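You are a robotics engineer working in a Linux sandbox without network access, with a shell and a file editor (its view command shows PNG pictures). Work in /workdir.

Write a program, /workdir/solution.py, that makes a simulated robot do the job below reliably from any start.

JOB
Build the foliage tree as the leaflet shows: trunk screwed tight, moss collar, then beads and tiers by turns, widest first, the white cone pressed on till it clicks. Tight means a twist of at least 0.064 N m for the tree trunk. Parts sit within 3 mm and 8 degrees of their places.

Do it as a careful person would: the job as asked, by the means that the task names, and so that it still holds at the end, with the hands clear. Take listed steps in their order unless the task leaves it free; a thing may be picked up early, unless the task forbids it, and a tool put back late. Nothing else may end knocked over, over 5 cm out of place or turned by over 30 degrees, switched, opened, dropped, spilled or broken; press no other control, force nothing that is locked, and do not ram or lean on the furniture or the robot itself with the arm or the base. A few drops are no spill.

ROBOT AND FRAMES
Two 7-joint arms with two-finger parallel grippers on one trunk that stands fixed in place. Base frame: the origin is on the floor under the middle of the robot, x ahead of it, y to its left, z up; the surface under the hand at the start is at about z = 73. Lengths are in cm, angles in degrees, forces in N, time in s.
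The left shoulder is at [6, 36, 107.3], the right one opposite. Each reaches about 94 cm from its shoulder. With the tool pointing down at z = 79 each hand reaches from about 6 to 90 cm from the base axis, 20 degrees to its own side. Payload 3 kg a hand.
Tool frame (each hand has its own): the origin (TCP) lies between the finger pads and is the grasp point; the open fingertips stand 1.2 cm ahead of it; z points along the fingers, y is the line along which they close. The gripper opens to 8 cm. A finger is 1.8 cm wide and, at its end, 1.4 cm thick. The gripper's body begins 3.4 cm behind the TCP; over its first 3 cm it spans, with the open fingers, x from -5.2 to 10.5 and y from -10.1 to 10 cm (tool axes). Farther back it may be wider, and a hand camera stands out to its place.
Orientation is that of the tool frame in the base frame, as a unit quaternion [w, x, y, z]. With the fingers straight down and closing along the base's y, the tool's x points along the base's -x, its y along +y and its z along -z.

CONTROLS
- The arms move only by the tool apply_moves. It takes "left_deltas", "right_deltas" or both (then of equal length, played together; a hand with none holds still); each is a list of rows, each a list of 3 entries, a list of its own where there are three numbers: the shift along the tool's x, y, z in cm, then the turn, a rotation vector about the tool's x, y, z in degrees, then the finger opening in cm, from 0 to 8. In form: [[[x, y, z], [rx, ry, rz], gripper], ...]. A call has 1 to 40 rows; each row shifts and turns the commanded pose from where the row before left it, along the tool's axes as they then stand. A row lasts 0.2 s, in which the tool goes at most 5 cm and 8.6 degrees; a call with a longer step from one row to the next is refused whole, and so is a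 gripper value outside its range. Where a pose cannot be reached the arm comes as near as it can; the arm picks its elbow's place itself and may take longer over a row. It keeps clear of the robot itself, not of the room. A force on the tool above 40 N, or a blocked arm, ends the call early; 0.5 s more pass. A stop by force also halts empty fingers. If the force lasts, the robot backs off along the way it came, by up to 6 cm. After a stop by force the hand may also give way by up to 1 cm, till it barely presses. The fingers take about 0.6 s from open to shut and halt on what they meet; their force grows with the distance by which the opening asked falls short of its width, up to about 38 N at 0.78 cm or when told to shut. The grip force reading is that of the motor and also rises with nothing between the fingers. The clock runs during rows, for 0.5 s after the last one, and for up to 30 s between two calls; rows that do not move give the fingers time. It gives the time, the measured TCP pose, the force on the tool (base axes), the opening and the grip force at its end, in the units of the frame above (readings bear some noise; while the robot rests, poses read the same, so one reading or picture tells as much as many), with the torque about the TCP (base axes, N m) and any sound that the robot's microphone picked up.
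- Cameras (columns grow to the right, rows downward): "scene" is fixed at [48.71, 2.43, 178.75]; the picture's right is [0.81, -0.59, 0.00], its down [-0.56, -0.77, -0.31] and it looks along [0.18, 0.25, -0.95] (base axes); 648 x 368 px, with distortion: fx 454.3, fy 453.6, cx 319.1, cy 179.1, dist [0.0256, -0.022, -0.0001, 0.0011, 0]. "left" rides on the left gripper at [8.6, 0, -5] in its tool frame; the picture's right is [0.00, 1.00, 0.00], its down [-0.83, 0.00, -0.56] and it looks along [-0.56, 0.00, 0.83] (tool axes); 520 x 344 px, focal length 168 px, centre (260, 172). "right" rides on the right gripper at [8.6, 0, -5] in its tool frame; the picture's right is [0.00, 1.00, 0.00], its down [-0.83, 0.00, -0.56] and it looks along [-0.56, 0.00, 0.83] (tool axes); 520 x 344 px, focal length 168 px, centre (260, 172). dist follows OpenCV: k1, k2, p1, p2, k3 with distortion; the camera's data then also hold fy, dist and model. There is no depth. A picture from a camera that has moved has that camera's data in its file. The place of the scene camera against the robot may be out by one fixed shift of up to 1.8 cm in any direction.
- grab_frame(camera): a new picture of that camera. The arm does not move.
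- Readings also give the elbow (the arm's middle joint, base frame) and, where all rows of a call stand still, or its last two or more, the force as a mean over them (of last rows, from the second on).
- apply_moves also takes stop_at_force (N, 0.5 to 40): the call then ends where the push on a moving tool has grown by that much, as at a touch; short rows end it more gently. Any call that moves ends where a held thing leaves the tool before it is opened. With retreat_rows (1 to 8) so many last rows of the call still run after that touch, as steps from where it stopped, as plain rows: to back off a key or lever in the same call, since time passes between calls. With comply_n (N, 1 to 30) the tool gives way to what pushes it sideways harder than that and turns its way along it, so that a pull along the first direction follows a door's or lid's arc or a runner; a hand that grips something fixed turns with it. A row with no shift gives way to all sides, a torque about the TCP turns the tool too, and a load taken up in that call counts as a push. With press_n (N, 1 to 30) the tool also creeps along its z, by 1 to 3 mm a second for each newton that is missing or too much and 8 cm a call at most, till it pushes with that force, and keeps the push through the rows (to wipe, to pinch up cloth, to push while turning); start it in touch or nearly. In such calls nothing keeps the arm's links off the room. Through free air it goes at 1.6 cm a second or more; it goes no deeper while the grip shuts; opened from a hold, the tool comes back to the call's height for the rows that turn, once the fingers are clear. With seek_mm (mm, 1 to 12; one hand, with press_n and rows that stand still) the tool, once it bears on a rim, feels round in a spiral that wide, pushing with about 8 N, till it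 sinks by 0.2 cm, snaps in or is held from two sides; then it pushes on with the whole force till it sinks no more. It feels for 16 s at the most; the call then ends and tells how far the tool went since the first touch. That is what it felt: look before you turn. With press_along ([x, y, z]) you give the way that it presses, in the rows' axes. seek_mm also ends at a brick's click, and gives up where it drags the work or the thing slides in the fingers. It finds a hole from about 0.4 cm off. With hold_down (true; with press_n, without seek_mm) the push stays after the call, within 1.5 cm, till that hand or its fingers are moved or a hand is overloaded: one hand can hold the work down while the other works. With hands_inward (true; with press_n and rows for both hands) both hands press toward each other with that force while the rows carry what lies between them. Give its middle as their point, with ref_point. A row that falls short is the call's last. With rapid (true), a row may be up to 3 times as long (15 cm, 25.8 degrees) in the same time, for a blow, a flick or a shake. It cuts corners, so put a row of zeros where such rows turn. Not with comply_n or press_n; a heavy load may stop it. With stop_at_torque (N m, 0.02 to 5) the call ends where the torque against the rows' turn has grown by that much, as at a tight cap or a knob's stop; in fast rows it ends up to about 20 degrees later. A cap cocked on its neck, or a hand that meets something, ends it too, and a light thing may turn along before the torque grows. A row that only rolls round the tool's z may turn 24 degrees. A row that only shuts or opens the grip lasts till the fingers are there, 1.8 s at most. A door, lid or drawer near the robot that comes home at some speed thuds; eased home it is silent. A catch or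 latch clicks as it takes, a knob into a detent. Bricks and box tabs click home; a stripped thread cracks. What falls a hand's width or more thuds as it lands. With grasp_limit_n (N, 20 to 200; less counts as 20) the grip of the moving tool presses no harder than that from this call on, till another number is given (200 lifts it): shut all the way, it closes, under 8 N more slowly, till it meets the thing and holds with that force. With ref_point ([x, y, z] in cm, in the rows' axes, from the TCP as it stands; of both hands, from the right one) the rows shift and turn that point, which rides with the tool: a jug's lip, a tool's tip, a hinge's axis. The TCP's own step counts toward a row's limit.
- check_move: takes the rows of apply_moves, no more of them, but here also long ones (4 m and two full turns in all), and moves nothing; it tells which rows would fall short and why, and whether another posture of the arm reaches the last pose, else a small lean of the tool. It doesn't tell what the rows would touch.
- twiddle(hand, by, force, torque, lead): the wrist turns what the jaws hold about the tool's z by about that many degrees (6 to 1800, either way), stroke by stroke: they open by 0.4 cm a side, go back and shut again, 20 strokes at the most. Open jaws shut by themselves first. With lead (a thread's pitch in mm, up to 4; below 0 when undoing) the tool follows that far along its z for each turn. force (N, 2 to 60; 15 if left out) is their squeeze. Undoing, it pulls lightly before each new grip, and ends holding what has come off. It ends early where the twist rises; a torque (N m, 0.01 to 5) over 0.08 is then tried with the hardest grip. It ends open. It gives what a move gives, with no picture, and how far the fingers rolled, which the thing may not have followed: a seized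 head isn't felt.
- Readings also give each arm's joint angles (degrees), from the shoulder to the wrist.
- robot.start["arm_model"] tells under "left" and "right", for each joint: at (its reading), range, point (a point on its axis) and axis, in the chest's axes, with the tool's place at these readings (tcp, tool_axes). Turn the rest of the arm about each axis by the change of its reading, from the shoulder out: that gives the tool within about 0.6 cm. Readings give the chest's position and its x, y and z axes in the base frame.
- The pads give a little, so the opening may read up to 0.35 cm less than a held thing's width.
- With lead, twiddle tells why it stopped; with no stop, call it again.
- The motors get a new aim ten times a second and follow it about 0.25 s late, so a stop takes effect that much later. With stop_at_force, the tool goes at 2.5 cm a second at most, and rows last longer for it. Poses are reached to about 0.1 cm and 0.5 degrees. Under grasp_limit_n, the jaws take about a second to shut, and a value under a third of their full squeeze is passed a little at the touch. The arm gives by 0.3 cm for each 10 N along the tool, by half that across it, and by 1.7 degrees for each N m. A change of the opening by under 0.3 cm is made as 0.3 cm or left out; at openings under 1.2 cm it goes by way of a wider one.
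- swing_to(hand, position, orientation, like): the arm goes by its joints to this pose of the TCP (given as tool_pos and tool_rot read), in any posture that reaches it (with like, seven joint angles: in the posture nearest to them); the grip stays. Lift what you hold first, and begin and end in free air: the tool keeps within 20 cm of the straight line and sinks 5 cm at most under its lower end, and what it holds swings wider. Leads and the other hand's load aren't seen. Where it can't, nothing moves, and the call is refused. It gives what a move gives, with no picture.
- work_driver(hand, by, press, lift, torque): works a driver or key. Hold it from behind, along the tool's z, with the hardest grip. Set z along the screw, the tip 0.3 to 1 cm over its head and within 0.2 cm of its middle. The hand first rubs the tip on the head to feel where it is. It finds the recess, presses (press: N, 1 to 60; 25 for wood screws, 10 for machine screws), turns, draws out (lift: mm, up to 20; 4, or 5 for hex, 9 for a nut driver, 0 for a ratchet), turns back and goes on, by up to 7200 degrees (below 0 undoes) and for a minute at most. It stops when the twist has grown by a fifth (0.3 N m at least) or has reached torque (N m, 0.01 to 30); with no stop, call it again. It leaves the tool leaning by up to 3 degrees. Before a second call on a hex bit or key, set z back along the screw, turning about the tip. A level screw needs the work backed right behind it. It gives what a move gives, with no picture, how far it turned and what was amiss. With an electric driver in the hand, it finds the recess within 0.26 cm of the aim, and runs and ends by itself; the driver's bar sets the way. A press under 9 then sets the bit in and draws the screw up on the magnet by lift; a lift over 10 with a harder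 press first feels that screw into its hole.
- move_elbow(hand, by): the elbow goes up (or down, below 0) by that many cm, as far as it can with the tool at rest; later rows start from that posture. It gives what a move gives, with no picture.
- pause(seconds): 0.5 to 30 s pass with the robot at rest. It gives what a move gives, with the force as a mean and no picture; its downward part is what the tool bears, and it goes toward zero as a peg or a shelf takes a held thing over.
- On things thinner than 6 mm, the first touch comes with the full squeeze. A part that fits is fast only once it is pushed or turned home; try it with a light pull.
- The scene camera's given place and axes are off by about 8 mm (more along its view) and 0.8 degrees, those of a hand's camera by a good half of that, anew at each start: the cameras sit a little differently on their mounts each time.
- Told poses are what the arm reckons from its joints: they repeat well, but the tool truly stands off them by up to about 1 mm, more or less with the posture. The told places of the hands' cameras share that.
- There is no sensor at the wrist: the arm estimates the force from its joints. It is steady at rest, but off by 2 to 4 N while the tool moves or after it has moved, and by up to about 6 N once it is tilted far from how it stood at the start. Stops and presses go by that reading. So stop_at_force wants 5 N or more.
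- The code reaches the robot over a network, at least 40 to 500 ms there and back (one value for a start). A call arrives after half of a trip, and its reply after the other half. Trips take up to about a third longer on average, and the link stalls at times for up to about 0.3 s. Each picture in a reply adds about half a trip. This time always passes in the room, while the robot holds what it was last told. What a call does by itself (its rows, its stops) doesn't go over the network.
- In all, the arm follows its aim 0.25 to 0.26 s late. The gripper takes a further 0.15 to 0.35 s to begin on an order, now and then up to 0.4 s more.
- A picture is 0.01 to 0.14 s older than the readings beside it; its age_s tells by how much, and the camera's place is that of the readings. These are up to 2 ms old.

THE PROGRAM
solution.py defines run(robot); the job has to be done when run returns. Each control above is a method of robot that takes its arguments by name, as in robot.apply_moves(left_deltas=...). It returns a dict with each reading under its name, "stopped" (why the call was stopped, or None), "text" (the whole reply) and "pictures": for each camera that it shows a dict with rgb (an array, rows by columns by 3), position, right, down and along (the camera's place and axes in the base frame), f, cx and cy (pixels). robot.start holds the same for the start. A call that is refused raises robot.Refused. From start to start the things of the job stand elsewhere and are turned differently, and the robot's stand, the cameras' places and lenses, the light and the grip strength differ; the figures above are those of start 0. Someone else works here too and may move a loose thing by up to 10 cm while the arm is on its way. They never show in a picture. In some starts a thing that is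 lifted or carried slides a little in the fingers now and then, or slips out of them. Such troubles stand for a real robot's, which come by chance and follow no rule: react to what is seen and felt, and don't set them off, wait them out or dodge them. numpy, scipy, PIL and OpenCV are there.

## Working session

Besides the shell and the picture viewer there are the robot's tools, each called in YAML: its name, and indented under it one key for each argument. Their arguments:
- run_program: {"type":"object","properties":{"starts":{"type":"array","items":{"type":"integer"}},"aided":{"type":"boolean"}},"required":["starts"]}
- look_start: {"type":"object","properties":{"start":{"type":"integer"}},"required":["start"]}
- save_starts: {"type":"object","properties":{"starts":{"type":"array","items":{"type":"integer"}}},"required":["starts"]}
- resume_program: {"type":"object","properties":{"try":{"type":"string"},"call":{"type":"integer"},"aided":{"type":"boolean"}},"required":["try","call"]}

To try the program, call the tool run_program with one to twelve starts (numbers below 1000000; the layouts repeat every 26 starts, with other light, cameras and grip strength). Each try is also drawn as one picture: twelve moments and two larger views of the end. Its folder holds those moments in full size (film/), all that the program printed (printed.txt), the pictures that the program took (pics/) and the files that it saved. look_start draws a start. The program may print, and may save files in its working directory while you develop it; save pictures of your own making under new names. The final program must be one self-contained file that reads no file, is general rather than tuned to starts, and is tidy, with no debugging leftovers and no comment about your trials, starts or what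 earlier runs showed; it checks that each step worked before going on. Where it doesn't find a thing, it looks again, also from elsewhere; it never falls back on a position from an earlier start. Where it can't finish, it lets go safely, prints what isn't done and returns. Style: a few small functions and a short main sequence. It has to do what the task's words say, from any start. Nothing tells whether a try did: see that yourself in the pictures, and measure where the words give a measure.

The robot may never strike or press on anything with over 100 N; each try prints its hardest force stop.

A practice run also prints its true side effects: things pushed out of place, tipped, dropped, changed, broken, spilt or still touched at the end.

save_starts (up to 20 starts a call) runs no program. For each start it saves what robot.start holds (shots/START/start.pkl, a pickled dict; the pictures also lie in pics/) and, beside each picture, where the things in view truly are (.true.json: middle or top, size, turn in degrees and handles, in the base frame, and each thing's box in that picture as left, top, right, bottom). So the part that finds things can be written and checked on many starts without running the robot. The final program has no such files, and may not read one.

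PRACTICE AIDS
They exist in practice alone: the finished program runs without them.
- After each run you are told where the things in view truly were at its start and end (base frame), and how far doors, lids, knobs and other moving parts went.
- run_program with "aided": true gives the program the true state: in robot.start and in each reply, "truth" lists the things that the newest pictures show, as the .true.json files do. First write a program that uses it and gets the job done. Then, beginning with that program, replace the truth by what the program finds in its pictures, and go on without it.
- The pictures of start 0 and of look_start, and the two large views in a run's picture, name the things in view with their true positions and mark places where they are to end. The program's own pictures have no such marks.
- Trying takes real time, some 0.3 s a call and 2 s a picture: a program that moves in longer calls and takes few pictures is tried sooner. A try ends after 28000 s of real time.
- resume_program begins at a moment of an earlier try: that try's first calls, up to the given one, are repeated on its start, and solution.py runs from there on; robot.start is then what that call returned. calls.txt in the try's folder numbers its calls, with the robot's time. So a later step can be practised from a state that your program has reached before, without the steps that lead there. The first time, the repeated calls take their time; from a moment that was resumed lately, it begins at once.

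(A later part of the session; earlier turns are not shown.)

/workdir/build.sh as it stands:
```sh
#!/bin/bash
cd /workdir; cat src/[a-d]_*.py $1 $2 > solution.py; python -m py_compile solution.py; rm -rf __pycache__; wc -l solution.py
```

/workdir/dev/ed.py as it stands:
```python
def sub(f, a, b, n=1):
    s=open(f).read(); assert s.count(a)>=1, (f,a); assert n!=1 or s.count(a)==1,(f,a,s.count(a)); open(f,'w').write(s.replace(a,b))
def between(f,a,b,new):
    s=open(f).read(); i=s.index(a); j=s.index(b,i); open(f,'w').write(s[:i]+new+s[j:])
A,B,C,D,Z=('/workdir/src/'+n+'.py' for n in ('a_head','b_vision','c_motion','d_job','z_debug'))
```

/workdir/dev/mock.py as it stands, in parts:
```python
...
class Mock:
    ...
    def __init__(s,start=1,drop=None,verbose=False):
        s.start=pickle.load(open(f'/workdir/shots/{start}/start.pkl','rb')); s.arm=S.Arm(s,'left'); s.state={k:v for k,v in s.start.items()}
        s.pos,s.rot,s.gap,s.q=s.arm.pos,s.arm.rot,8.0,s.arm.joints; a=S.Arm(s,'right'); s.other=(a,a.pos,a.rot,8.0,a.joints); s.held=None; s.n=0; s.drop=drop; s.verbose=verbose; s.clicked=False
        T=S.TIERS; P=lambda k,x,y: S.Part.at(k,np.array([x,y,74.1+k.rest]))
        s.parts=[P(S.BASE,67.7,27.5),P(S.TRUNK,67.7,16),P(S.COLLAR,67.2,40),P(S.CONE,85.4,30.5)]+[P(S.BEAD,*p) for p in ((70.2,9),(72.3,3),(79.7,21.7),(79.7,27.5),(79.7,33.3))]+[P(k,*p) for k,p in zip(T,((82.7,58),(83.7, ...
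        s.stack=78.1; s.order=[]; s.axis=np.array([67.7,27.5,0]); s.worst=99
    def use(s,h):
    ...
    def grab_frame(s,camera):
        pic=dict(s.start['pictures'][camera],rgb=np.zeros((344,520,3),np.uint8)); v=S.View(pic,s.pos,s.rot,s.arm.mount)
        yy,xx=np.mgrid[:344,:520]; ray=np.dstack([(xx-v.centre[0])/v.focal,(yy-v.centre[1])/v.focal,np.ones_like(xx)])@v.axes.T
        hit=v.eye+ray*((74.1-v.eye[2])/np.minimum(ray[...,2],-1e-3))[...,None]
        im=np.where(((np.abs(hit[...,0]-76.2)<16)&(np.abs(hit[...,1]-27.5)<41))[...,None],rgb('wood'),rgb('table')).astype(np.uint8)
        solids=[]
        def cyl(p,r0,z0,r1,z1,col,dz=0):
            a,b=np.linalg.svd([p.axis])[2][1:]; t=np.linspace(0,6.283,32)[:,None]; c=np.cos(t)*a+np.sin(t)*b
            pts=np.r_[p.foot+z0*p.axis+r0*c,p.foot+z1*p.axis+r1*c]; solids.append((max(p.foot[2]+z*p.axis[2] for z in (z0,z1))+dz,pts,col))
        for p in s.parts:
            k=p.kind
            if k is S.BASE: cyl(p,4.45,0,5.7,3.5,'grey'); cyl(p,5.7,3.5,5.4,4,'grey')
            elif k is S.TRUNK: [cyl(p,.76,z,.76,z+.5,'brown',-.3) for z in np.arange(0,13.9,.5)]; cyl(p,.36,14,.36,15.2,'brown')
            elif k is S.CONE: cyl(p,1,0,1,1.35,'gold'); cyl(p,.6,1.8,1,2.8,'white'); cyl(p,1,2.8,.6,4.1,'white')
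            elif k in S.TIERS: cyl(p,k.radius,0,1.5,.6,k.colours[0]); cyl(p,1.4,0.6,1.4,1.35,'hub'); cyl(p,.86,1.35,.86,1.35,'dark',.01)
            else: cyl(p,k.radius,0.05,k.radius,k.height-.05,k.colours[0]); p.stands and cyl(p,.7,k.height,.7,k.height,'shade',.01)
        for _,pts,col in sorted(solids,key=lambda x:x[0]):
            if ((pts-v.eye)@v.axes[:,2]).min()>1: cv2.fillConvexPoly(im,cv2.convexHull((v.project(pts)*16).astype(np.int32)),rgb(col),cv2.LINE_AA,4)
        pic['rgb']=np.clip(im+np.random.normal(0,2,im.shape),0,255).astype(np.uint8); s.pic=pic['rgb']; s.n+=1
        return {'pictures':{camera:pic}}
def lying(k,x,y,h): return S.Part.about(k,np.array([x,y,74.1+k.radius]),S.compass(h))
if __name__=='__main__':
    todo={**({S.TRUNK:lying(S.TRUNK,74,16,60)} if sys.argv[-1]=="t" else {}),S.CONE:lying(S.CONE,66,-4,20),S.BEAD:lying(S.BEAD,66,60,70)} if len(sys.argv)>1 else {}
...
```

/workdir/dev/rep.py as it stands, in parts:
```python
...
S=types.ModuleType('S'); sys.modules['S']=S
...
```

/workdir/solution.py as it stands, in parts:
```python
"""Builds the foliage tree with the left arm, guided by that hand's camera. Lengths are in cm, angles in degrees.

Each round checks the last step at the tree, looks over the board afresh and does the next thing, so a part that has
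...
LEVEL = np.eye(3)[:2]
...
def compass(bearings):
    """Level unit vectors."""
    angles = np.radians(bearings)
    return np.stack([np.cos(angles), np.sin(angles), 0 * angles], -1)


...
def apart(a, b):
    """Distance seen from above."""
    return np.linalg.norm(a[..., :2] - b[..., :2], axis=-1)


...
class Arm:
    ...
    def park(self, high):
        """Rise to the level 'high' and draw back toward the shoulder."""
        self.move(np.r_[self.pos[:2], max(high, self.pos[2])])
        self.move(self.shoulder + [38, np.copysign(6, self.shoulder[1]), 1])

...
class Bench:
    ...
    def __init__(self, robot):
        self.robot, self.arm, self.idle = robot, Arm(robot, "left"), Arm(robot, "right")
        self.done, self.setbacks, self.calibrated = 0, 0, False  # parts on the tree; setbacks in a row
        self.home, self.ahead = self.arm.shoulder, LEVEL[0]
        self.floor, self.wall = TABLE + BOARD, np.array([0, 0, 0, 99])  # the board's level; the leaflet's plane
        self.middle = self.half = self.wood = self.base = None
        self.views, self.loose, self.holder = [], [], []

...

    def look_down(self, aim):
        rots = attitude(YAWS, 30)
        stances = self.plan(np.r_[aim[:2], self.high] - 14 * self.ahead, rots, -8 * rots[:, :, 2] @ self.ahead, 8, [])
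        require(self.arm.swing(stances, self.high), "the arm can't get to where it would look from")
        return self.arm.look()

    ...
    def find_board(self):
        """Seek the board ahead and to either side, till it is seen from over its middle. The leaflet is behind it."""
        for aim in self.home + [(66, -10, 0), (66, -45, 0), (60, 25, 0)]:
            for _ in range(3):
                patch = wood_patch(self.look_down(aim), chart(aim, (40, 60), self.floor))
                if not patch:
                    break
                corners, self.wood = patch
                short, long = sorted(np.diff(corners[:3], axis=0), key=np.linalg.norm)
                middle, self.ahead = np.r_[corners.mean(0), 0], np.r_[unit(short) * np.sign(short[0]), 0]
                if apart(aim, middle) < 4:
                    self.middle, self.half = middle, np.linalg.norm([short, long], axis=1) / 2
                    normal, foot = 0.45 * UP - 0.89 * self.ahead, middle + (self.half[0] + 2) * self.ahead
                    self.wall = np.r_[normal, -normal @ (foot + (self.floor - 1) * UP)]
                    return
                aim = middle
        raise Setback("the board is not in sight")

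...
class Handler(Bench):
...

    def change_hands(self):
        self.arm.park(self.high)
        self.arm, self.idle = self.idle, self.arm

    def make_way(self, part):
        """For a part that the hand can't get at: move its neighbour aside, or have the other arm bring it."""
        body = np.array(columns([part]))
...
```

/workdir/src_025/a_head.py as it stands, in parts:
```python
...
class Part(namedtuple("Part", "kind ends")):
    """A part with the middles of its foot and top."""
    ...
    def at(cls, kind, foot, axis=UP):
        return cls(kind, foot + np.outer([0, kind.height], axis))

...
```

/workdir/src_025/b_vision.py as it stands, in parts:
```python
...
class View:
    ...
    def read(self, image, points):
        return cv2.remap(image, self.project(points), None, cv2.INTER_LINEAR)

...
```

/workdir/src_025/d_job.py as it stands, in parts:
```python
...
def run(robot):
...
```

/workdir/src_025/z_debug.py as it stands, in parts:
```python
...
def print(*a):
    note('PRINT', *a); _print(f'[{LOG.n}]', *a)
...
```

View /workdir/pics/v.png

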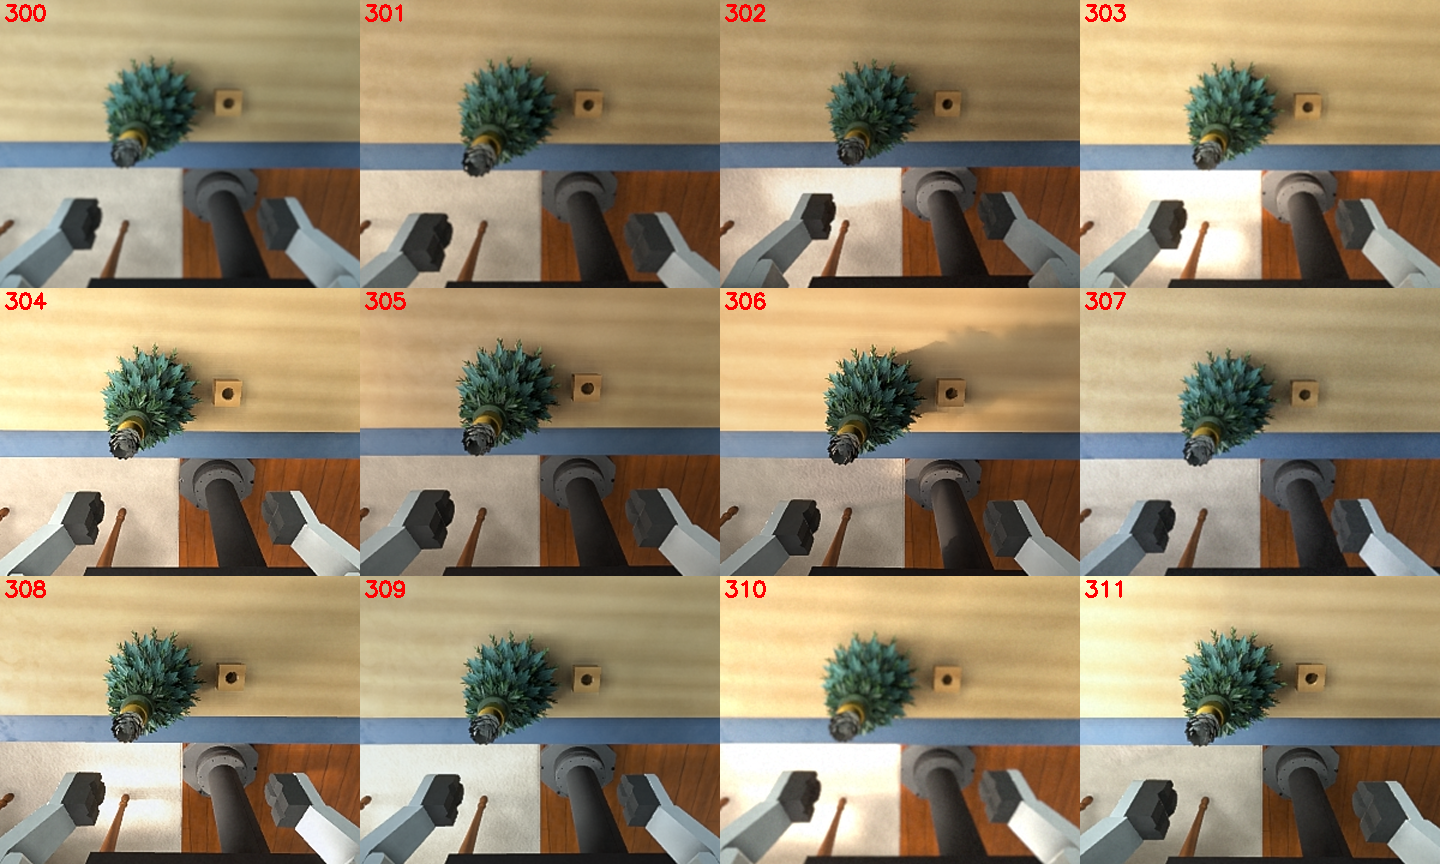

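```bash
cd /workdir/dev; cat > m12.py <<'EOF'
"""The stand-in robot with the whole layout shifted, turned or mirrored."""
import re,sys
src=open('mock.py').read().split("if __name__")[0]
src=src.replace("P=lambda k,x,y: S.Part.at(k,np.array([x,y,74.1+k.rest]))","P=lambda k,x,y: S.Part.at(k,np.r_[place(x,y),74.1+k.rest])")
src=src.replace("s.axis=np.array([67.7,27.5,0])","s.axis=np.r_[place(67.7,27.5),0]")
src=src.replace("im=np.where(((np.abs(hit[...,0]-76.2)<16)&(np.abs(hit[...,1]-27.5)<41))","loc=(hit[...,:2]-MID)@ROT; im=np.where(((np.abs(loc[...,0])<16)&(np.abs(loc[...,1])<41))")
x,y,a,flip=map(float,sys.argv[1:5])
import numpy as np
MID=np.array([x,y]); c,s_=np.cos(np.radians(a)),np.sin(np.radians(a)); ROT=np.array([[c,-s_],[s_,c]])
place=lambda u,v: MID+ROT@[u-76.2,flip*(v-27.5)]
exec(src)
m=Mock(); t=time.time(); out=[]
S.print=lambda *a: out.append(' '.join(map(str,a)))
import io,contextlib
with contextlib.redirect_stdout(io.StringIO()) as f: S.run(m)
print(sys.argv[1:5],m.n,len(m.order),m.clicked,'%.0fs'%(time.time()-t),'limits',f.getvalue().count('limit'),len(out)-1,sorted(set(out[:-1])),out[-1][:90])
EOF
printf '%s\n' "76.2 27.5 0 -1" "70 20 12 1" "72 35 -12 1" "66 5 0 1" "76.2 -27.5 0 -1" "70 -10 -10 1" | xargs -P2 -L1 python m12.py
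```

```text
['76.2', '27.5', '0', '-1'] 796 12 True 40s limits 0 0 [] The tree is built.
['70', '20', '12', '1'] 850 12 True 51s limits 0 0 [] The tree is built.
['72', '35', '-12', '1'] 798 12 True 44s limits 0 0 [] The tree is built.
['76.2', '-27.5', '0', '-1'] 253 0 False 4s limits 0 30 ["Setback: the arm can't get to where it would look from"] Not done (the arm can't get to where it would look from): trunk, moss collar, bead, widest
['66', '5', '0', '1'] 852 12 True 47s limits 1 0 [] The tree is built.
['70', '-10', '-10', '1'] 2826 4 False 351s limits 3 16 ["Setback: the bead is out of the hand's reach"] Not done (the bead is out of the hand's reach): wide tier, bead, middle tier, bead, narrow
```

```bash
cd /workdir/dev; cat > e61.py <<'EOF'
from ed import *
sub(A,'''"""Builds the foliage tree with the left arm, guided by that hand's camera. Lengths are in cm, angles in degrees.
''','''"""Builds the foliage tree with the nearer arm, guided by that hand's camera. Lengths are in cm, angles in degrees.
''')
sub(D,'''    def change_hands(self):
        self.arm.park(self.high)
        self.arm, self.idle = self.idle, self.arm

''','')
sub(D,'''    def look_down(self, aim):
''','''    def change_hands(self):
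        self.arm.park(self.high)
        self.arm, self.idle = self.idle, self.arm

    def look_down(self, aim):
''')
sub(D,'''        """Seek the board ahead and to either side, till it is seen from over its middle. The leaflet is behind it."""
        for aim in self.home + [(66, -10, 0), (66, -45, 0), (60, 25, 0)]:
            for _ in range(3):
''','''        """Seek the board to either side, till the nearer arm sees it from over its middle. The leaflet is behind it."""
        for aim in 76 * compass(np.array([20, -20, 45, -45])):
            for _ in range(4):
                if apart(aim, self.idle.shoulder) < apart(aim, self.arm.shoulder) - 3:
                    self.change_hands()
''')
sub(D,'''                    self.middle, self.half = middle, np.linalg.norm([short, long], axis=1) / 2
''','''                    self.middle, self.half = middle, np.linalg.norm([short, long], axis=1) / 2
                    self.home = self.arm.shoulder
''')
sub(D,'''        self.home, self.ahead = self.arm.shoulder, LEVEL[0]
''','''        self.home, self.ahead = None, LEVEL[0]  # the working arm's shoulder; the way across the board
''')
EOF
python e61.py; cd ..; ./build.sh; awk 'length>120{print FILENAME": "FNR}' solution.py; cd dev;  printf '%s\n' "76.2 27.5 0 1" "76.2 -27.5 0 -1" "70 -10 -10 1" "72 -35 12 1" "76.2 0 0 1" "62 50 30 1" | xargs -P2 -L1 python m12.py
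```

```text
1043 solution.py
['76.2', '-27.5', '0', '-1'] 801 12 True 36s limits 0 0 [] The tree is built.
['76.2', '27.5', '0', '1'] 797 12 True 38s limits 0 0 [] The tree is built.
['70', '-10', '-10', '1'] 819 12 True 40s limits 0 0 [] The tree is built.
['72', '-35', '12', '1'] 802 12 True 38s limits 0 0 [] The tree is built.
['62', '50', '30', '1'] 766 12 True 39s limits 0 0 [] The tree is built.
['76.2', '0', '0', '1'] 3297 4 False 349s limits 8 6 ["Setback: the bead is out of the hand's reach"] Not done (the bead is out of the hand's reach): wide tier, bead, middle tier, bead, narrow
```

```bash
cd /workdir/dev; sed 's/^m=Mock(); t=time.time(); out=\[\]/m=Mock(); t=time.time(); out=[]\n_sd=S.Job.set_down\ndef sd(j,g):\n    print(j.done,j.rounds,j.arm.side,g.kind.name,j.source.foot[:2],"->",g.foot[:2],[f.name for f in traceback.extract_stack() if f.filename=="S"][2:5],file=sys.stderr); _sd(j,g); m.n>1500 and sys.exit()\nS.Job.set_down=sd/' m12.py > m13.py; python m13.py 76.2 0 0 1 2>&1 | cut -c1-150
```

```text
0 1 left white cone [85.54  2.99] -> [68.17 32.49] ['relocate']
0 2 left bead [79.72  5.82] -> [ 65.17 -23.01] ['relocate']
0 3 left bead [79.73  0.01] -> [86.17  5.49] ['relocate']
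0 4 left bead [86.18  5.47] -> [86.17  5.49] ['relocate']
0 5 left bead [86.17  5.49] -> [86.17  5.49] ['relocate']
0 6 left bead [86.16  5.49] -> [86.17  6.99] ['relocate']
0 7 left bead [86.17  7.  ] -> [86.17  5.49] ['relocate']
0 8 left bead [86.15  5.49] -> [86.17  5.49] ['relocate']
0 9 left bead [86.18  5.49] -> [86.17  5.49] ['relocate']
0 10 left bead [86.16  5.49] -> [86.17  5.49] ['relocate']
0 11 left bead [86.19  5.49] -> [86.17  5.49] ['relocate']
1 0 left bead [86.17  5.49] -> [86.17  5.49] ['relocate']
1 1 left bead [86.16  5.51] -> [86.17  5.49] ['relocate']
1 2 left bead [86.17  5.5 ] -> [86.17  5.49] ['relocate']
1 3 left bead [86.16  5.5 ] -> [86.17  3.99] ['relocate']
1 4 left bead [86.16  4.  ] -> [86.17  5.49] ['relocate']
1 5 left bead [86.18  5.48] -> [86.17  5.49] ['relocate']
1 6 left bead [86.15  5.5 ] -> [86.17  5.49] ['relocate']
1 7 left bead [86.18  5.48] -> [86.17  5.49] ['relocate']
1 8 left bead [86.18  5.49] -> [86.17  5.49] ['relocate']
1 9 left bead [86.16  5.5 ] -> [86.17  5.49] ['relocate']
1 10 left bead [86.16  5.5 ] -> [86.17  3.99] ['relocate']
1 11 left bead [86.17  4.  ] -> [86.17  5.49] ['relocate']
2 13 right bead [79.7  -5.79] -> [ 69.67 -30.51] ['fetch', 'make_way', 'relocate']
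2 0 left bead [86.15  5.5 ] -> [86.17  3.99] ['relocate']
2 1 left bead [86.18  4.01] -> [86.17  3.99] ['relocate']
2 2 left bead [86.17  4.  ] -> [86.17  3.99] ['relocate']
2 3 left bead [86.18  3.99] -> [86.17  3.99] ['relocate']
2 4 left bead [86.17  4.  ] -> [86.17  3.99] ['relocate']
2 5 left bead [86.15  4.  ] -> [86.17  3.99] ['relocate']
2 6 left bead [86.17  4.01] -> [86.17  3.99] ['relocate']
2 7 left bead [86.17  3.99] -> [86.17  3.99] ['relocate']
2 8 left bead [86.17  3.99] -> [86.17  3.99] ['relocate']
2 9 left bead [86.17  4.  ] -> [86.17  3.99] ['relocate']
2 10 left bead [86.16  4.  ] -> [86.17  3.99] ['relocate']
```

```bash
cd /workdir; cp -r src src_026; ./build.sh
```

```text
1043 solution.py
```

run_program:
  starts: [312,313,314,315,316,317,318,319,320,321,322,323]
  aided: false

```text
start 312: the program ran to its end; ended at 1700 s after 842 calls; force stops 0; side effects: none; picture: runs/026_start312/film.png
truly, at the start (base frame, cm): moss collar middle [67.2, 40.0, 74.6], turned -90.0 degrees; spacer bead middle [79.7, 33.3, 74.7], turned -90.0 degrees; widest tier middle [82.7, 58.0, 75.2], turned -90.0 degrees; spacer bead middle [79.6, 27.5, 74.7], turned -90.0 degrees; wide tier middle [83.7, -3.5, 74.9], turned -90.0 degrees; spacer bead middle [79.7, 21.7, 74.7], turned -90.0 degrees; middle tier middle [81.7, 11.3, 75.2], turned -90.0 degrees; spacer bead middle [70.2, 9.0, 74.7], turned -90.0 degrees; narrow tier middle [79.7, 42.7, 74.9], turned -90.0 degrees; spacer bead middle [72.3, 3.0, 74.7], turned -90.0 degrees; narrowest tier middle [69.2, 50.0, 75.2], turned -90.0 degrees; tree trunk middle [67.7, 16.0, 81.7], turned -90.0 degrees; white cone topper middle [85.4, 30.5, 76.2], turned -90.0 degrees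; concrete tree base middle [67.7, 27.5, 76.8], turned -90.0 degrees
truly, at the end (base frame, cm): moss collar middle [67.6, 27.3, 78.6], turned 158.0 degrees; widest tier middle [67.6, 27.4, 80.5], turned -114.0 degrees; wide tier middle [67.6, 27.4, 83.4], turned -18.0 degrees; middle tier middle [67.7, 27.4, 85.7], turned -78.0 degrees; narrow tier middle [67.7, 27.3, 88.6], turned 158.0 degrees; narrowest tier middle [67.7, 27.3, 90.9], turned -5.0 degrees; white cone topper middle [67.7, 27.3, 94.4], turned -113.0 degrees; concrete tree base middle [67.7, 27.3, 76.8], turned -94.0 degrees
Setback: the widest tier has gone from its place
The tree is built.

start 313: the program ran to its end; ended at 4194 s after 2056 calls; force stops 0; side effects: none; picture: runs/026_start313/film.png
truly, at the start (base frame, cm): moss collar middle [67.2, 40.0, 74.6], turned -90.0 degrees; spacer bead middle [79.7, 33.3, 74.7], turned -90.0 degrees; widest tier middle [82.7, 58.0, 75.2], turned -90.0 degrees; spacer bead middle [79.6, 27.5, 74.7], turned -90.0 degrees; wide tier middle [83.7, -3.5, 74.9], turned -90.0 degrees; spacer bead middle [79.7, 21.7, 74.7], turned -90.0 degrees; middle tier middle [81.7, 11.3, 75.2], turned -90.0 degrees; spacer bead middle [70.2, 9.0, 74.7], turned -90.0 degrees; narrow tier middle [79.7, 42.7, 74.9], turned -90.0 degrees; spacer bead middle [72.3, 3.0, 74.7], turned -90.0 degrees; narrowest tier middle [69.2, 50.0, 75.2], turned -90.0 degrees; tree trunk middle [67.7, 16.0, 81.7], turned -90.0 degrees; white cone topper middle [85.4, 30.5, 76.2], turned -90.0 degrees; concrete tree base middle [67.7, 27.5, 76.8], turned -90.0 degrees; tree board middle [76.2, 27.5, 75.0], turned -90.0 degrees
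truly, at the end (base frame, cm): moss collar middle [67.7, 27.5, 78.6], turned 161.0 degrees; widest tier middle [67.6, 27.5, 80.5], turned -114.0 degrees; wide tier middle [67.6, 27.5, 83.4], turned -18.0 degrees; middle tier middle [67.6, 27.5, 85.7], turned -77.0 degrees; narrow tier middle [67.6, 27.5, 88.6], turned 157.0 degrees; narrowest tier middle [67.6, 27.5, 90.9], turned -5.0 degrees; white cone topper middle [67.6, 27.5, 94.4], turned -104.0 degrees; concrete tree base middle [67.6, 27.5, 76.8], turned -93.0 degrees
The tree is built.

start 314: the program ran to its end; ended at 4530 s after 2194 calls; force stops 1, the hardest at 40 N; side effects: none; picture: runs/026_start314/film.png
truly, at the start (base frame, cm): moss collar middle [67.2, 40.0, 74.6], turned -90.0 degrees; spacer bead middle [79.7, 33.3, 74.7], turned -90.0 degrees; widest tier middle [82.7, 58.0, 75.2], turned -90.0 degrees; spacer bead middle [79.6, 27.5, 74.7], turned -90.0 degrees; wide tier middle [83.7, -3.5, 74.9], turned -90.0 degrees; spacer bead middle [79.7, 21.7, 74.7], turned -90.0 degrees; middle tier middle [81.7, 11.3, 75.2], turned -90.0 degrees; spacer bead middle [70.2, 9.0, 74.7], turned -90.0 degrees; narrow tier middle [79.7, 42.7, 74.9], turned -90.0 degrees; spacer bead middle [72.3, 3.0, 74.7], turned -90.0 degrees; narrowest tier middle [69.2, 50.0, 75.2], turned -90.0 degrees; tree trunk middle [67.7, 16.0, 81.7], turned -90.0 degrees; white cone topper middle [85.4, 30.5, 76.2], turned -90.0 degrees; concrete tree base middle [67.7, 27.5, 76.8], turned -90.0 degrees
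truly, at the end (base frame, cm): widest tier middle [67.7, 27.5, 80.5], turned -107.0 degrees; spacer bead middle [67.7, 27.5, 87.4], turned -162.0 degrees; wide tier middle [67.7, 27.4, 83.4], turned -11.0 degrees; spacer bead middle [67.3, 15.1, 77.7], turned -22.0 degrees; middle tier middle [67.7, 27.4, 85.7], turned -50.0 degrees; narrow tier middle [67.7, 27.5, 88.6], turned 163.0 degrees; narrowest tier middle [69.2, 50.0, 75.2], turned -90.0 degrees; tree trunk middle [67.7, 27.5, 85.7], turned -66.0 degrees; white cone topper middle [67.6, 58.7, 76.2], turned -90.0 degrees; concrete tree base middle [67.7, 27.5, 76.8], turned -91.0 degrees
d's reach
Setback: the bead is out of the hand's reach
Setback: the bead is out of the hand's reach
Setback: the bead is out of the hand's reach
Setback: the bead is out of the hand's reach
Setback: the bead is out of the hand's reach
Setback: the bead is out of the hand's reach
Setback: the bead is out of the hand's reach
Setback: stopped in row 2 (left hand): the force on the tool changed by as much as was asked; the commanded pose now lies on the row's line, as far along as the tool got
Setback: the bead is not in sight
Setback: the bead is out of the hand's reach
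Setback: the bead is out of the hand's reach
Setback: the bead is not in sight
Setback: the bead is out of the hand's reach
Setback: stopped in row 7 (left hand): the force on the tool changed by as much as was asked; the commanded pose now lies on the row's line, as far along as the tool got
Setback: the bead is out of the hand's reach
Setback: stopped in row 1 (left hand): the force on the tool passed its limit at 40 N (the readings are from after the stop); the commanded pose is now the measured one
Setback: the bead is out of the hand's reach
Setback: the bead is out of the hand's reach
Setback: stopped in row 1 (left hand): the force on the tool changed by as much as was asked; the commanded pose now lies on the row's line, as far along as the tool got
Setback: the bead is not in sight
Setback: the bead is out of the hand's reach
Setback: the bead is out of the hand's reach
Setback: stopped in row 1 (left hand): the force on the tool changed by as much as was asked; the commanded pose now lies on the row's line, as far along as the tool got
Setback: the bead is out of the hand's reach
Setback: the bead is out of the hand's reach
Setback: the bead has gone from its place
Setback: the bead is out of the hand's reach
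Setback: the bead is out of the hand's reach
Setback: stopped in row 7 (left hand): the force on the tool changed by as much as was asked; the commanded pose now lies on the row's line, as far along as the tool got
Setback: stopped in row 7 (right hand): the force on the tool changed by as much as was asked; the commanded pose now lies on the row's line, as far along as the tool got
Setback: the bead has gone from its place
Setback: the bead is out of the hand's reach
Setback: the bead has gone from its place
Setback: the bead is out of the hand's reach
Setback: the bead is out of the hand's reach
Not done (the bead is out of the hand's reach): bead, narrowest tier, white cone.

start 315: the program ran to its end; ended at 1757 s after 821 calls; force stops 0; side effects: none; picture: runs/026_start315/film.png
truly, at the start (base frame, cm): moss collar middle [67.2, 40.0, 74.6], turned -90.0 degrees; spacer bead middle [79.7, 33.3, 74.7], turned -90.0 degrees; widest tier middle [82.7, 58.0, 75.2], turned -90.0 degrees; spacer bead middle [79.6, 27.5, 74.7], turned -90.0 degrees; wide tier middle [83.7, -3.5, 74.9], turned -90.0 degrees; spacer bead middle [79.7, 21.7, 74.7], turned -90.0 degrees; middle tier middle [81.7, 11.3, 75.2], turned -90.0 degrees; spacer bead middle [70.2, 9.0, 74.7], turned -90.0 degrees; narrow tier middle [79.7, 42.7, 74.9], turned -90.0 degrees; spacer bead middle [72.3, 3.0, 74.7], turned -90.0 degrees; narrowest tier middle [69.2, 50.0, 75.2], turned -90.0 degrees; tree trunk middle [67.7, 16.0, 81.7], turned -90.0 degrees; white cone topper middle [85.4, 30.5, 76.2], turned -90.0 degrees; concrete tree base middle [67.7, 27.5, 76.8], turned -90.0 degrees; tree board middle [76.2, 27.5, 75.0], turned -90.0 degrees
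truly, at the end (base frame, cm): moss collar middle [67.9, 27.4, 78.6], turned -155.0 degrees; widest tier middle [67.7, 27.5, 80.5], turned -117.0 degrees; wide tier middle [67.8, 27.5, 83.4], turned -19.0 degrees; middle tier middle [67.7, 27.5, 85.7], turned -78.0 degrees; narrow tier middle [67.8, 27.5, 88.6], turned 158.0 degrees; narrowest tier middle [67.8, 27.5, 90.9], turned -6.0 degrees; white cone topper middle [67.8, 27.5, 94.4], turned -113.0 degrees; concrete tree base middle [67.8, 27.5, 76.8], turned -93.0 degrees
The tree is built.

start 316: the program ran to its end; ended at 1750 s after 825 calls; force stops 0; side effects: none; picture: runs/026_start316/film.png
truly, at the start (base frame, cm): moss collar middle [67.2, 40.0, 74.6], turned -90.0 degrees; spacer bead middle [79.7, 33.3, 74.7], turned -90.0 degrees; widest tier middle [82.7, 58.0, 75.2], turned -90.0 degrees; spacer bead middle [79.6, 27.5, 74.7], turned -90.0 degrees; wide tier middle [83.7, -3.5, 74.9], turned -90.0 degrees; spacer bead middle [79.7, 21.7, 74.7], turned -90.0 degrees; middle tier middle [81.7, 11.3, 75.2], turned -90.0 degrees; spacer bead middle [70.2, 9.0, 74.7], turned -90.0 degrees; narrow tier middle [79.7, 42.7, 74.9], turned -90.0 degrees; spacer bead middle [72.3, 3.0, 74.7], turned -90.0 degrees; narrowest tier middle [69.2, 50.0, 75.2], turned -90.0 degrees; tree trunk middle [67.7, 16.0, 81.7], turned -90.0 degrees; white cone topper middle [85.4, 30.5, 76.2], turned -90.0 degrees; concrete tree base middle [67.7, 27.5, 76.8], turned -90.0 degrees; tree board middle [76.2, 27.5, 75.0], turned -90.0 degrees
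truly, at the end (base frame, cm): moss collar middle [67.7, 27.4, 78.6], turned -178.0 degrees; widest tier middle [67.7, 27.5, 80.5], turned -113.0 degrees; wide tier middle [67.7, 27.5, 83.4], turned -18.0 degrees; middle tier middle [67.7, 27.5, 85.7], turned -78.0 degrees; narrow tier middle [67.7, 27.5, 88.6], turned 160.0 degrees; narrowest tier middle [67.7, 27.4, 90.9], turned -5.0 degrees; white cone topper middle [67.7, 27.5, 94.4], turned -113.0 degrees; concrete tree base middle [67.7, 27.5, 76.8], turned -91.0 degrees
The tree is built.

start 317: the program ran to its end; ended at 1866 s after 876 calls; force stops 0; side effects: none; picture: runs/026_start317/film.png
truly, at the start (base frame, cm): moss collar middle [67.2, 40.0, 74.6], turned -90.0 degrees; spacer bead middle [79.7, 33.3, 74.7], turned -90.0 degrees; widest tier middle [82.7, 58.0, 75.2], turned -90.0 degrees; spacer bead middle [79.6, 27.5, 74.7], turned -90.0 degrees; wide tier middle [83.7, -3.5, 74.9], turned -90.0 degrees; spacer bead middle [79.7, 21.7, 74.7], turned -90.0 degrees; middle tier middle [81.7, 11.3, 75.2], turned -90.0 degrees; spacer bead middle [70.2, 9.0, 74.7], turned -90.0 degrees; narrow tier middle [79.7, 42.7, 74.9], turned -90.0 degrees; spacer bead middle [72.3, 3.0, 74.7], turned -90.0 degrees; narrowest tier middle [69.2, 50.0, 75.2], turned -90.0 degrees; tree trunk middle [67.7, 16.0, 81.7], turned -90.0 degrees; white cone topper middle [85.4, 30.5, 76.2], turned -90.0 degrees; concrete tree base middle [67.7, 27.5, 76.8], turned -90.0 degrees; tree board middle [76.2, 27.5, 75.0], turned -90.0 degrees
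truly, at the end (base frame, cm): moss collar middle [67.7, 27.5, 78.6], turned 160.0 degrees; widest tier middle [67.8, 27.5, 80.5], turned -114.0 degrees; wide tier middle [67.7, 27.5, 83.4], turned -19.0 degrees; middle tier middle [67.7, 27.5, 85.7], turned -77.0 degrees; narrow tier middle [67.7, 27.5, 88.6], turned 158.0 degrees; narrowest tier middle [67.7, 27.5, 90.9], turned -127.0 degrees; white cone topper middle [67.7, 27.5, 94.4], turned -113.0 degrees; concrete tree base middle [67.7, 27.5, 76.8], turned -91.0 degrees
Setback: stopped in row 6 (left hand): the held thing left the tool; the commanded pose is now the measured one
The tree is built.

start 318: the program ran to its end; ended at 2160 s after 1112 calls; force stops 0; side effects: none; picture: runs/026_start318/film.png
truly, at the start (base frame, cm): moss collar middle [67.2, 40.0, 74.6], turned -90.0 degrees; spacer bead middle [79.7, 33.3, 74.7], turned -90.0 degrees; widest tier middle [82.7, 58.0, 75.2], turned -90.0 degrees; spacer bead middle [79.6, 27.5, 74.7], turned -90.0 degrees; wide tier middle [83.7, -3.5, 74.9], turned -90.0 degrees; spacer bead middle [79.7, 21.7, 74.7], turned -90.0 degrees; middle tier middle [81.7, 11.3, 75.2], turned -90.0 degrees; spacer bead middle [70.2, 9.0, 74.7], turned -90.0 degrees; narrow tier middle [79.7, 42.7, 74.9], turned -90.0 degrees; spacer bead middle [72.3, 3.0, 74.7], turned -90.0 degrees; narrowest tier middle [69.2, 50.0, 75.2], turned -90.0 degrees; tree trunk middle [67.7, 16.0, 81.7], turned -90.0 degrees; white cone topper middle [85.4, 30.5, 76.2], turned -90.0 degrees; concrete tree base middle [67.7, 27.5, 76.8], turned -90.0 degrees; tree board middle [76.2, 27.5, 75.0], turned -90.0 degrees
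truly, at the end (base frame, cm): moss collar middle [67.7, 27.5, 78.6], turned 157.0 degrees; widest tier middle [67.6, 27.5, 80.5], turned -112.0 degrees; wide tier middle [67.7, 27.4, 83.4], turned -18.0 degrees; middle tier middle [67.7, 27.4, 85.7], turned -75.0 degrees; narrow tier middle [67.7, 27.4, 88.6], turned 158.0 degrees; narrowest tier middle [67.6, 27.4, 90.9], turned 11.0 degrees; white cone topper middle [67.7, 27.4, 94.4], turned 44.0 degrees; concrete tree base middle [67.7, 27.4, 76.8], turned -90.0 degrees
Setback: the moss collar has gone from its place
Setback: stopped in row 5 (left hand): the held thing left the tool; the commanded pose is now the measured one
Setback: stopped (left hand): the held thing left the tool; the commanded pose is now the measured one
Setback: the cone does not click
Setback: the white cone can't be brought to its place
The tree is built.

start 319: the program ran to its end; ended at 1687 s after 845 calls; force stops 0; side effects: none; picture: runs/026_start319/film.png
truly, at the start (base frame, cm): moss collar middle [67.2, 40.0, 74.6], turned -90.0 degrees; spacer bead middle [79.7, 33.3, 74.7], turned -90.0 degrees; widest tier middle [82.7, 58.0, 75.2], turned -90.0 degrees; spacer bead middle [79.6, 27.5, 74.7], turned -90.0 degrees; wide tier middle [83.7, -3.5, 74.9], turned -90.0 degrees; spacer bead middle [79.7, 21.7, 74.7], turned -90.0 degrees; middle tier middle [81.7, 11.3, 75.2], turned -90.0 degrees; spacer bead middle [70.2, 9.0, 74.7], turned -90.0 degrees; narrow tier middle [79.7, 42.7, 74.9], turned -90.0 degrees; spacer bead middle [72.3, 3.0, 74.7], turned -90.0 degrees; narrowest tier middle [69.2, 50.0, 75.2], turned -90.0 degrees; tree trunk middle [67.7, 16.0, 81.7], turned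 -90.0 degrees; white cone topper middle [85.4, 30.5, 76.2], turned -90.0 degrees; concrete tree base middle [67.7, 27.5, 76.8], turned -90.0 degrees
truly, at the end (base frame, cm): moss collar middle [67.6, 27.3, 78.6], turned 170.0 degrees; widest tier middle [67.6, 27.4, 80.5], turned -114.0 degrees; wide tier middle [67.6, 27.4, 83.4], turned -18.0 degrees; middle tier middle [67.6, 27.4, 85.7], turned -77.0 degrees; narrow tier middle [67.6, 27.3, 88.6], turned 160.0 degrees; narrowest tier middle [67.6, 27.4, 90.9], turned -6.0 degrees; white cone topper middle [67.6, 27.4, 94.4], turned -103.0 degrees; concrete tree base middle [67.6, 27.4, 76.8], turned -95.0 degrees
Setback: the bead has gone from its place
The tree is built.

start 320: the program ran to its end; ended at 1896 s after 832 calls; force stops 0; side effects: none; picture: runs/026_start320/film.png
truly, at the start (base frame, cm): moss collar middle [67.2, 40.0, 74.6], turned -90.0 degrees; spacer bead middle [79.7, 33.3, 74.7], turned -90.0 degrees; widest tier middle [82.7, 58.0, 75.2], turned -90.0 degrees; spacer bead middle [79.6, 27.5, 74.7], turned -90.0 degrees; wide tier middle [83.7, -3.5, 74.9], turned -90.0 degrees; spacer bead middle [79.7, 21.7, 74.7], turned -90.0 degrees; middle tier middle [81.7, 11.3, 75.2], turned -90.0 degrees; spacer bead middle [70.2, 9.0, 74.7], turned -90.0 degrees; narrow tier middle [79.7, 42.7, 74.9], turned -90.0 degrees; spacer bead middle [72.3, 3.0, 74.7], turned -90.0 degrees; narrowest tier middle [69.2, 50.0, 75.2], turned -90.0 degrees; tree trunk middle [67.7, 16.0, 81.7], turned -90.0 degrees; white cone topper middle [85.4, 30.5, 76.2], turned -90.0 degrees; concrete tree base middle [67.7, 27.5, 76.8], turned -90.0 degrees; tree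 board middle [76.2, 27.5, 75.0], turned -90.0 degrees
truly, at the end (base frame, cm): moss collar middle [67.7, 27.5, 78.6], turned -155.0 degrees; widest tier middle [67.6, 27.5, 80.5], turned -114.0 degrees; wide tier middle [67.6, 27.5, 83.4], turned -18.0 degrees; middle tier middle [67.7, 27.5, 85.7], turned -78.0 degrees; narrow tier middle [67.7, 27.6, 88.6], turned 160.0 degrees; narrowest tier middle [67.7, 27.6, 90.9], turned -6.0 degrees; white cone topper middle [67.7, 27.5, 94.4], turned -104.0 degrees; concrete tree base middle [67.7, 27.5, 76.8], turned -102.0 degrees
The tree is built.

start 321: the program ran to its end; ended at 1910 s after 872 calls; force stops 0; side effects: none; picture: runs/026_start321/film.png
truly, at the start (base frame, cm): moss collar middle [67.2, 40.0, 74.6], turned -90.0 degrees; spacer bead middle [79.7, 33.3, 74.7], turned -90.0 degrees; widest tier middle [82.7, 58.0, 75.2], turned -90.0 degrees; spacer bead middle [79.6, 27.5, 74.7], turned -90.0 degrees; wide tier middle [83.7, -3.5, 74.9], turned -90.0 degrees; spacer bead middle [79.7, 21.7, 74.7], turned -90.0 degrees; middle tier middle [81.7, 11.3, 75.2], turned -90.0 degrees; spacer bead middle [70.2, 9.0, 74.7], turned -90.0 degrees; narrow tier middle [79.7, 42.7, 74.9], turned -90.0 degrees; spacer bead middle [72.3, 3.0, 74.7], turned -90.0 degrees; narrowest tier middle [69.2, 50.0, 75.2], turned -90.0 degrees; tree trunk middle [67.7, 16.0, 81.7], turned -90.0 degrees; white cone topper middle [85.4, 30.5, 76.2], turned -90.0 degrees
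truly, at the end (base frame, cm): moss collar middle [67.7, 27.5, 78.6], turned -167.0 degrees; widest tier middle [67.7, 27.5, 80.5], turned -113.0 degrees; wide tier middle [67.7, 27.5, 83.4], turned -64.0 degrees; middle tier middle [67.8, 27.5, 85.7], turned -77.0 degrees; narrow tier middle [67.7, 27.5, 88.6], turned 161.0 degrees; narrowest tier middle [67.7, 27.5, 90.9], turned -6.0 degrees; white cone topper middle [67.8, 27.5, 94.4], turned -113.0 degrees; concrete tree base middle [67.8, 27.5, 76.8], turned -90.0 degrees
Setback: the fingers missed the wide tier
The tree is built.

start 322: the program ran to its end; ended at 3376 s after 1393 calls; force stops 0; side effects: none; picture: runs/026_start322/film.png
truly, at the start (base frame, cm): moss collar middle [67.2, 40.0, 74.6], turned -90.0 degrees; spacer bead middle [79.7, 33.3, 74.7], turned -90.0 degrees; widest tier middle [82.7, 58.0, 75.2], turned -90.0 degrees; spacer bead middle [79.6, 27.5, 74.7], turned -90.0 degrees; wide tier middle [83.7, -3.5, 74.9], turned -90.0 degrees; spacer bead middle [79.7, 21.7, 74.7], turned -90.0 degrees; middle tier middle [81.7, 11.3, 75.2], turned -90.0 degrees; spacer bead middle [70.2, 9.0, 74.7], turned -90.0 degrees; narrow tier middle [79.7, 42.7, 74.9], turned -90.0 degrees; spacer bead middle [72.3, 3.0, 74.7], turned -90.0 degrees; narrowest tier middle [69.2, 50.0, 75.2], turned -90.0 degrees; tree trunk middle [67.7, 16.0, 81.7], turned -90.0 degrees; white cone topper middle [85.4, 30.5, 76.2], turned -90.0 degrees; concrete tree base middle [67.7, 27.5, 76.8], turned -90.0 degrees
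truly, at the end (base frame, cm): moss collar middle [67.4, 27.6, 78.6], turned 160.0 degrees; spacer bead middle [67.4, 27.5, 79.7], turned -158.0 degrees; widest tier middle [79.6, 34.8, 75.3], turned 36.0 degrees; spacer bead middle [68.9, -3.0, 74.7], turned -89.0 degrees; wide tier middle [83.7, -3.5, 74.9], turned -90.0 degrees; spacer bead middle [65.6, 3.1, 74.7], turned -90.0 degrees; middle tier middle [81.7, 11.3, 75.2], turned -90.0 degrees; spacer bead middle [70.2, 9.0, 74.7], turned -90.0 degrees; narrow tier middle [79.7, 42.8, 74.9], turned -90.0 degrees; spacer bead middle [72.3, 3.0, 74.7], turned -90.0 degrees; narrowest tier middle [69.2, 50.0, 75.2], turned -90.0 degrees; tree trunk middle [67.4, 27.5, 85.7], turned -100.0 degrees; white cone topper middle [68.8, 58.6, 76.2], turned -91.0 degrees; concrete tree base middle [67.4, 27.5, 76.8], turned -103.0 degrees
Setback: stopped (left hand): the held thing left the tool; the commanded pose is now the measured one
Setback: the fingers missed the widest tier
Setback: the fingers missed the widest tier
Setback: the fingers missed the widest tier
Setback: the fingers missed the widest tier
Setback: the fingers missed the widest tier
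Setback: the fingers missed the widest tier
Setback: the fingers missed the widest tier
Setback: the fingers missed the widest tier
Setback: the fingers missed the widest tier
Setback: the fingers missed the widest tier
Setback: the fingers missed the widest tier
Setback: the fingers missed the widest tier
Setback: the widest tier has gone from its place
Setback: the fingers missed the widest tier
Setback: the widest tier has gone from its place
Setback: the widest tier has gone from its place
Setback: the fingers missed the widest tier
Setback: the fingers missed the widest tier
Setback: the widest tier has gone from its place
Setback: the fingers missed the widest tier
Setback: the fingers missed the widest tier
Setback: the widest tier has gone from its place
Setback: the fingers missed the widest tier
Setback: the widest tier has gone from its place
Setback: the widest tier has gone from its place
Setback: the fingers missed the widest tier
Setback: the fingers missed the widest tier
Setback: the widest tier has gone from its place
Setback: the fingers missed the widest tier
Setback: the fingers missed the widest tier
Not done (the fingers missed the widest tier): widest tier, bead, wide tier, bead, middle tier, bead, narrow tier, bead, narrowest tier, white cone.

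start 323: the program ran to its end; ended at 1714 s after 866 calls; force stops 0; side effects: none; picture: runs/026_start323/film.png
truly, at the start (base frame, cm): moss collar middle [67.2, 40.0, 74.6], turned -90.0 degrees; spacer bead middle [79.7, 33.3, 74.7], turned -90.0 degrees; widest tier middle [82.7, 58.0, 75.2], turned -90.0 degrees; spacer bead middle [79.6, 27.5, 74.7], turned -90.0 degrees; wide tier middle [83.7, -3.5, 74.9], turned -90.0 degrees; spacer bead middle [79.7, 21.7, 74.7], turned -90.0 degrees; middle tier middle [81.7, 11.3, 75.2], turned -90.0 degrees; spacer bead middle [70.2, 9.0, 74.7], turned -90.0 degrees; narrow tier middle [79.7, 42.7, 74.9], turned -90.0 degrees; spacer bead middle [72.3, 3.0, 74.7], turned -90.0 degrees; narrowest tier middle [69.2, 50.0, 75.2], turned -90.0 degrees; tree trunk middle [67.7, 16.0, 81.7], turned -90.0 degrees; white cone topper middle [85.4, 30.5, 76.2], turned -90.0 degrees; concrete tree base middle [67.7, 27.5, 76.8], turned -90.0 degrees
truly, at the end (base frame, cm): moss collar middle [67.8, 27.5, 78.6], turned -150.0 degrees; widest tier middle [67.7, 27.5, 80.5], turned -112.0 degrees; wide tier middle [67.7, 27.5, 83.4], turned -19.0 degrees; middle tier middle [67.8, 27.5, 85.7], turned -78.0 degrees; narrow tier middle [67.8, 27.5, 88.6], turned 161.0 degrees; narrowest tier middle [67.7, 27.6, 90.9], turned -6.0 degrees; white cone topper middle [67.7, 27.5, 94.4], turned -104.0 degrees; concrete tree base middle [67.7, 27.5, 76.8], turned -94.0 degrees
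The tree is built.
```

```bash
cd /workdir; head -8 runs/026_start314/printed.txt | cut -c1-200; python - <<'EOF'
import glob,cv2,numpy as np
rows=[]
for s in (313,314,322):
    fs=sorted(glob.glob(f'runs/026_start{s}/film/*.png'))
    ims=[]
    for f in (fs[7],fs[9],fs[11]):
        im=cv2.imread(f); im=cv2.resize(im[30:330,100:560],None,fx=1.1,fy=1.1); cv2.putText(im,f'{s} '+f.split('/')[-1],(4,20),0,.6,(0,0,255),2); ims.append(im)
    rows.append(np.hstack(ims))
cv2.imwrite('pics/v.png',np.vstack(rows))
EOF
```

```text
Setback: the bead has gone from its place
Setback: stopped (left hand): the held thing left the tool; the commanded pose is now the measured one
Setback: the bead is out of the hand's reach
Setback: stopped in row 8 (left hand): the held thing left the tool; the commanded pose is now the measured one
Setback: stopped in row 1 (left hand): the force on the tool changed by as much as was asked; the commanded pose now lies on the row's line, as far along as the tool got
Setback: stopped in row 2 (left hand): the force on the tool changed by as much as was asked; the commanded pose now lies on the row's line, as far along as the tool got
Setback: the bead is out of the hand's reach
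Setback: the bead is out of the hand's reach
```

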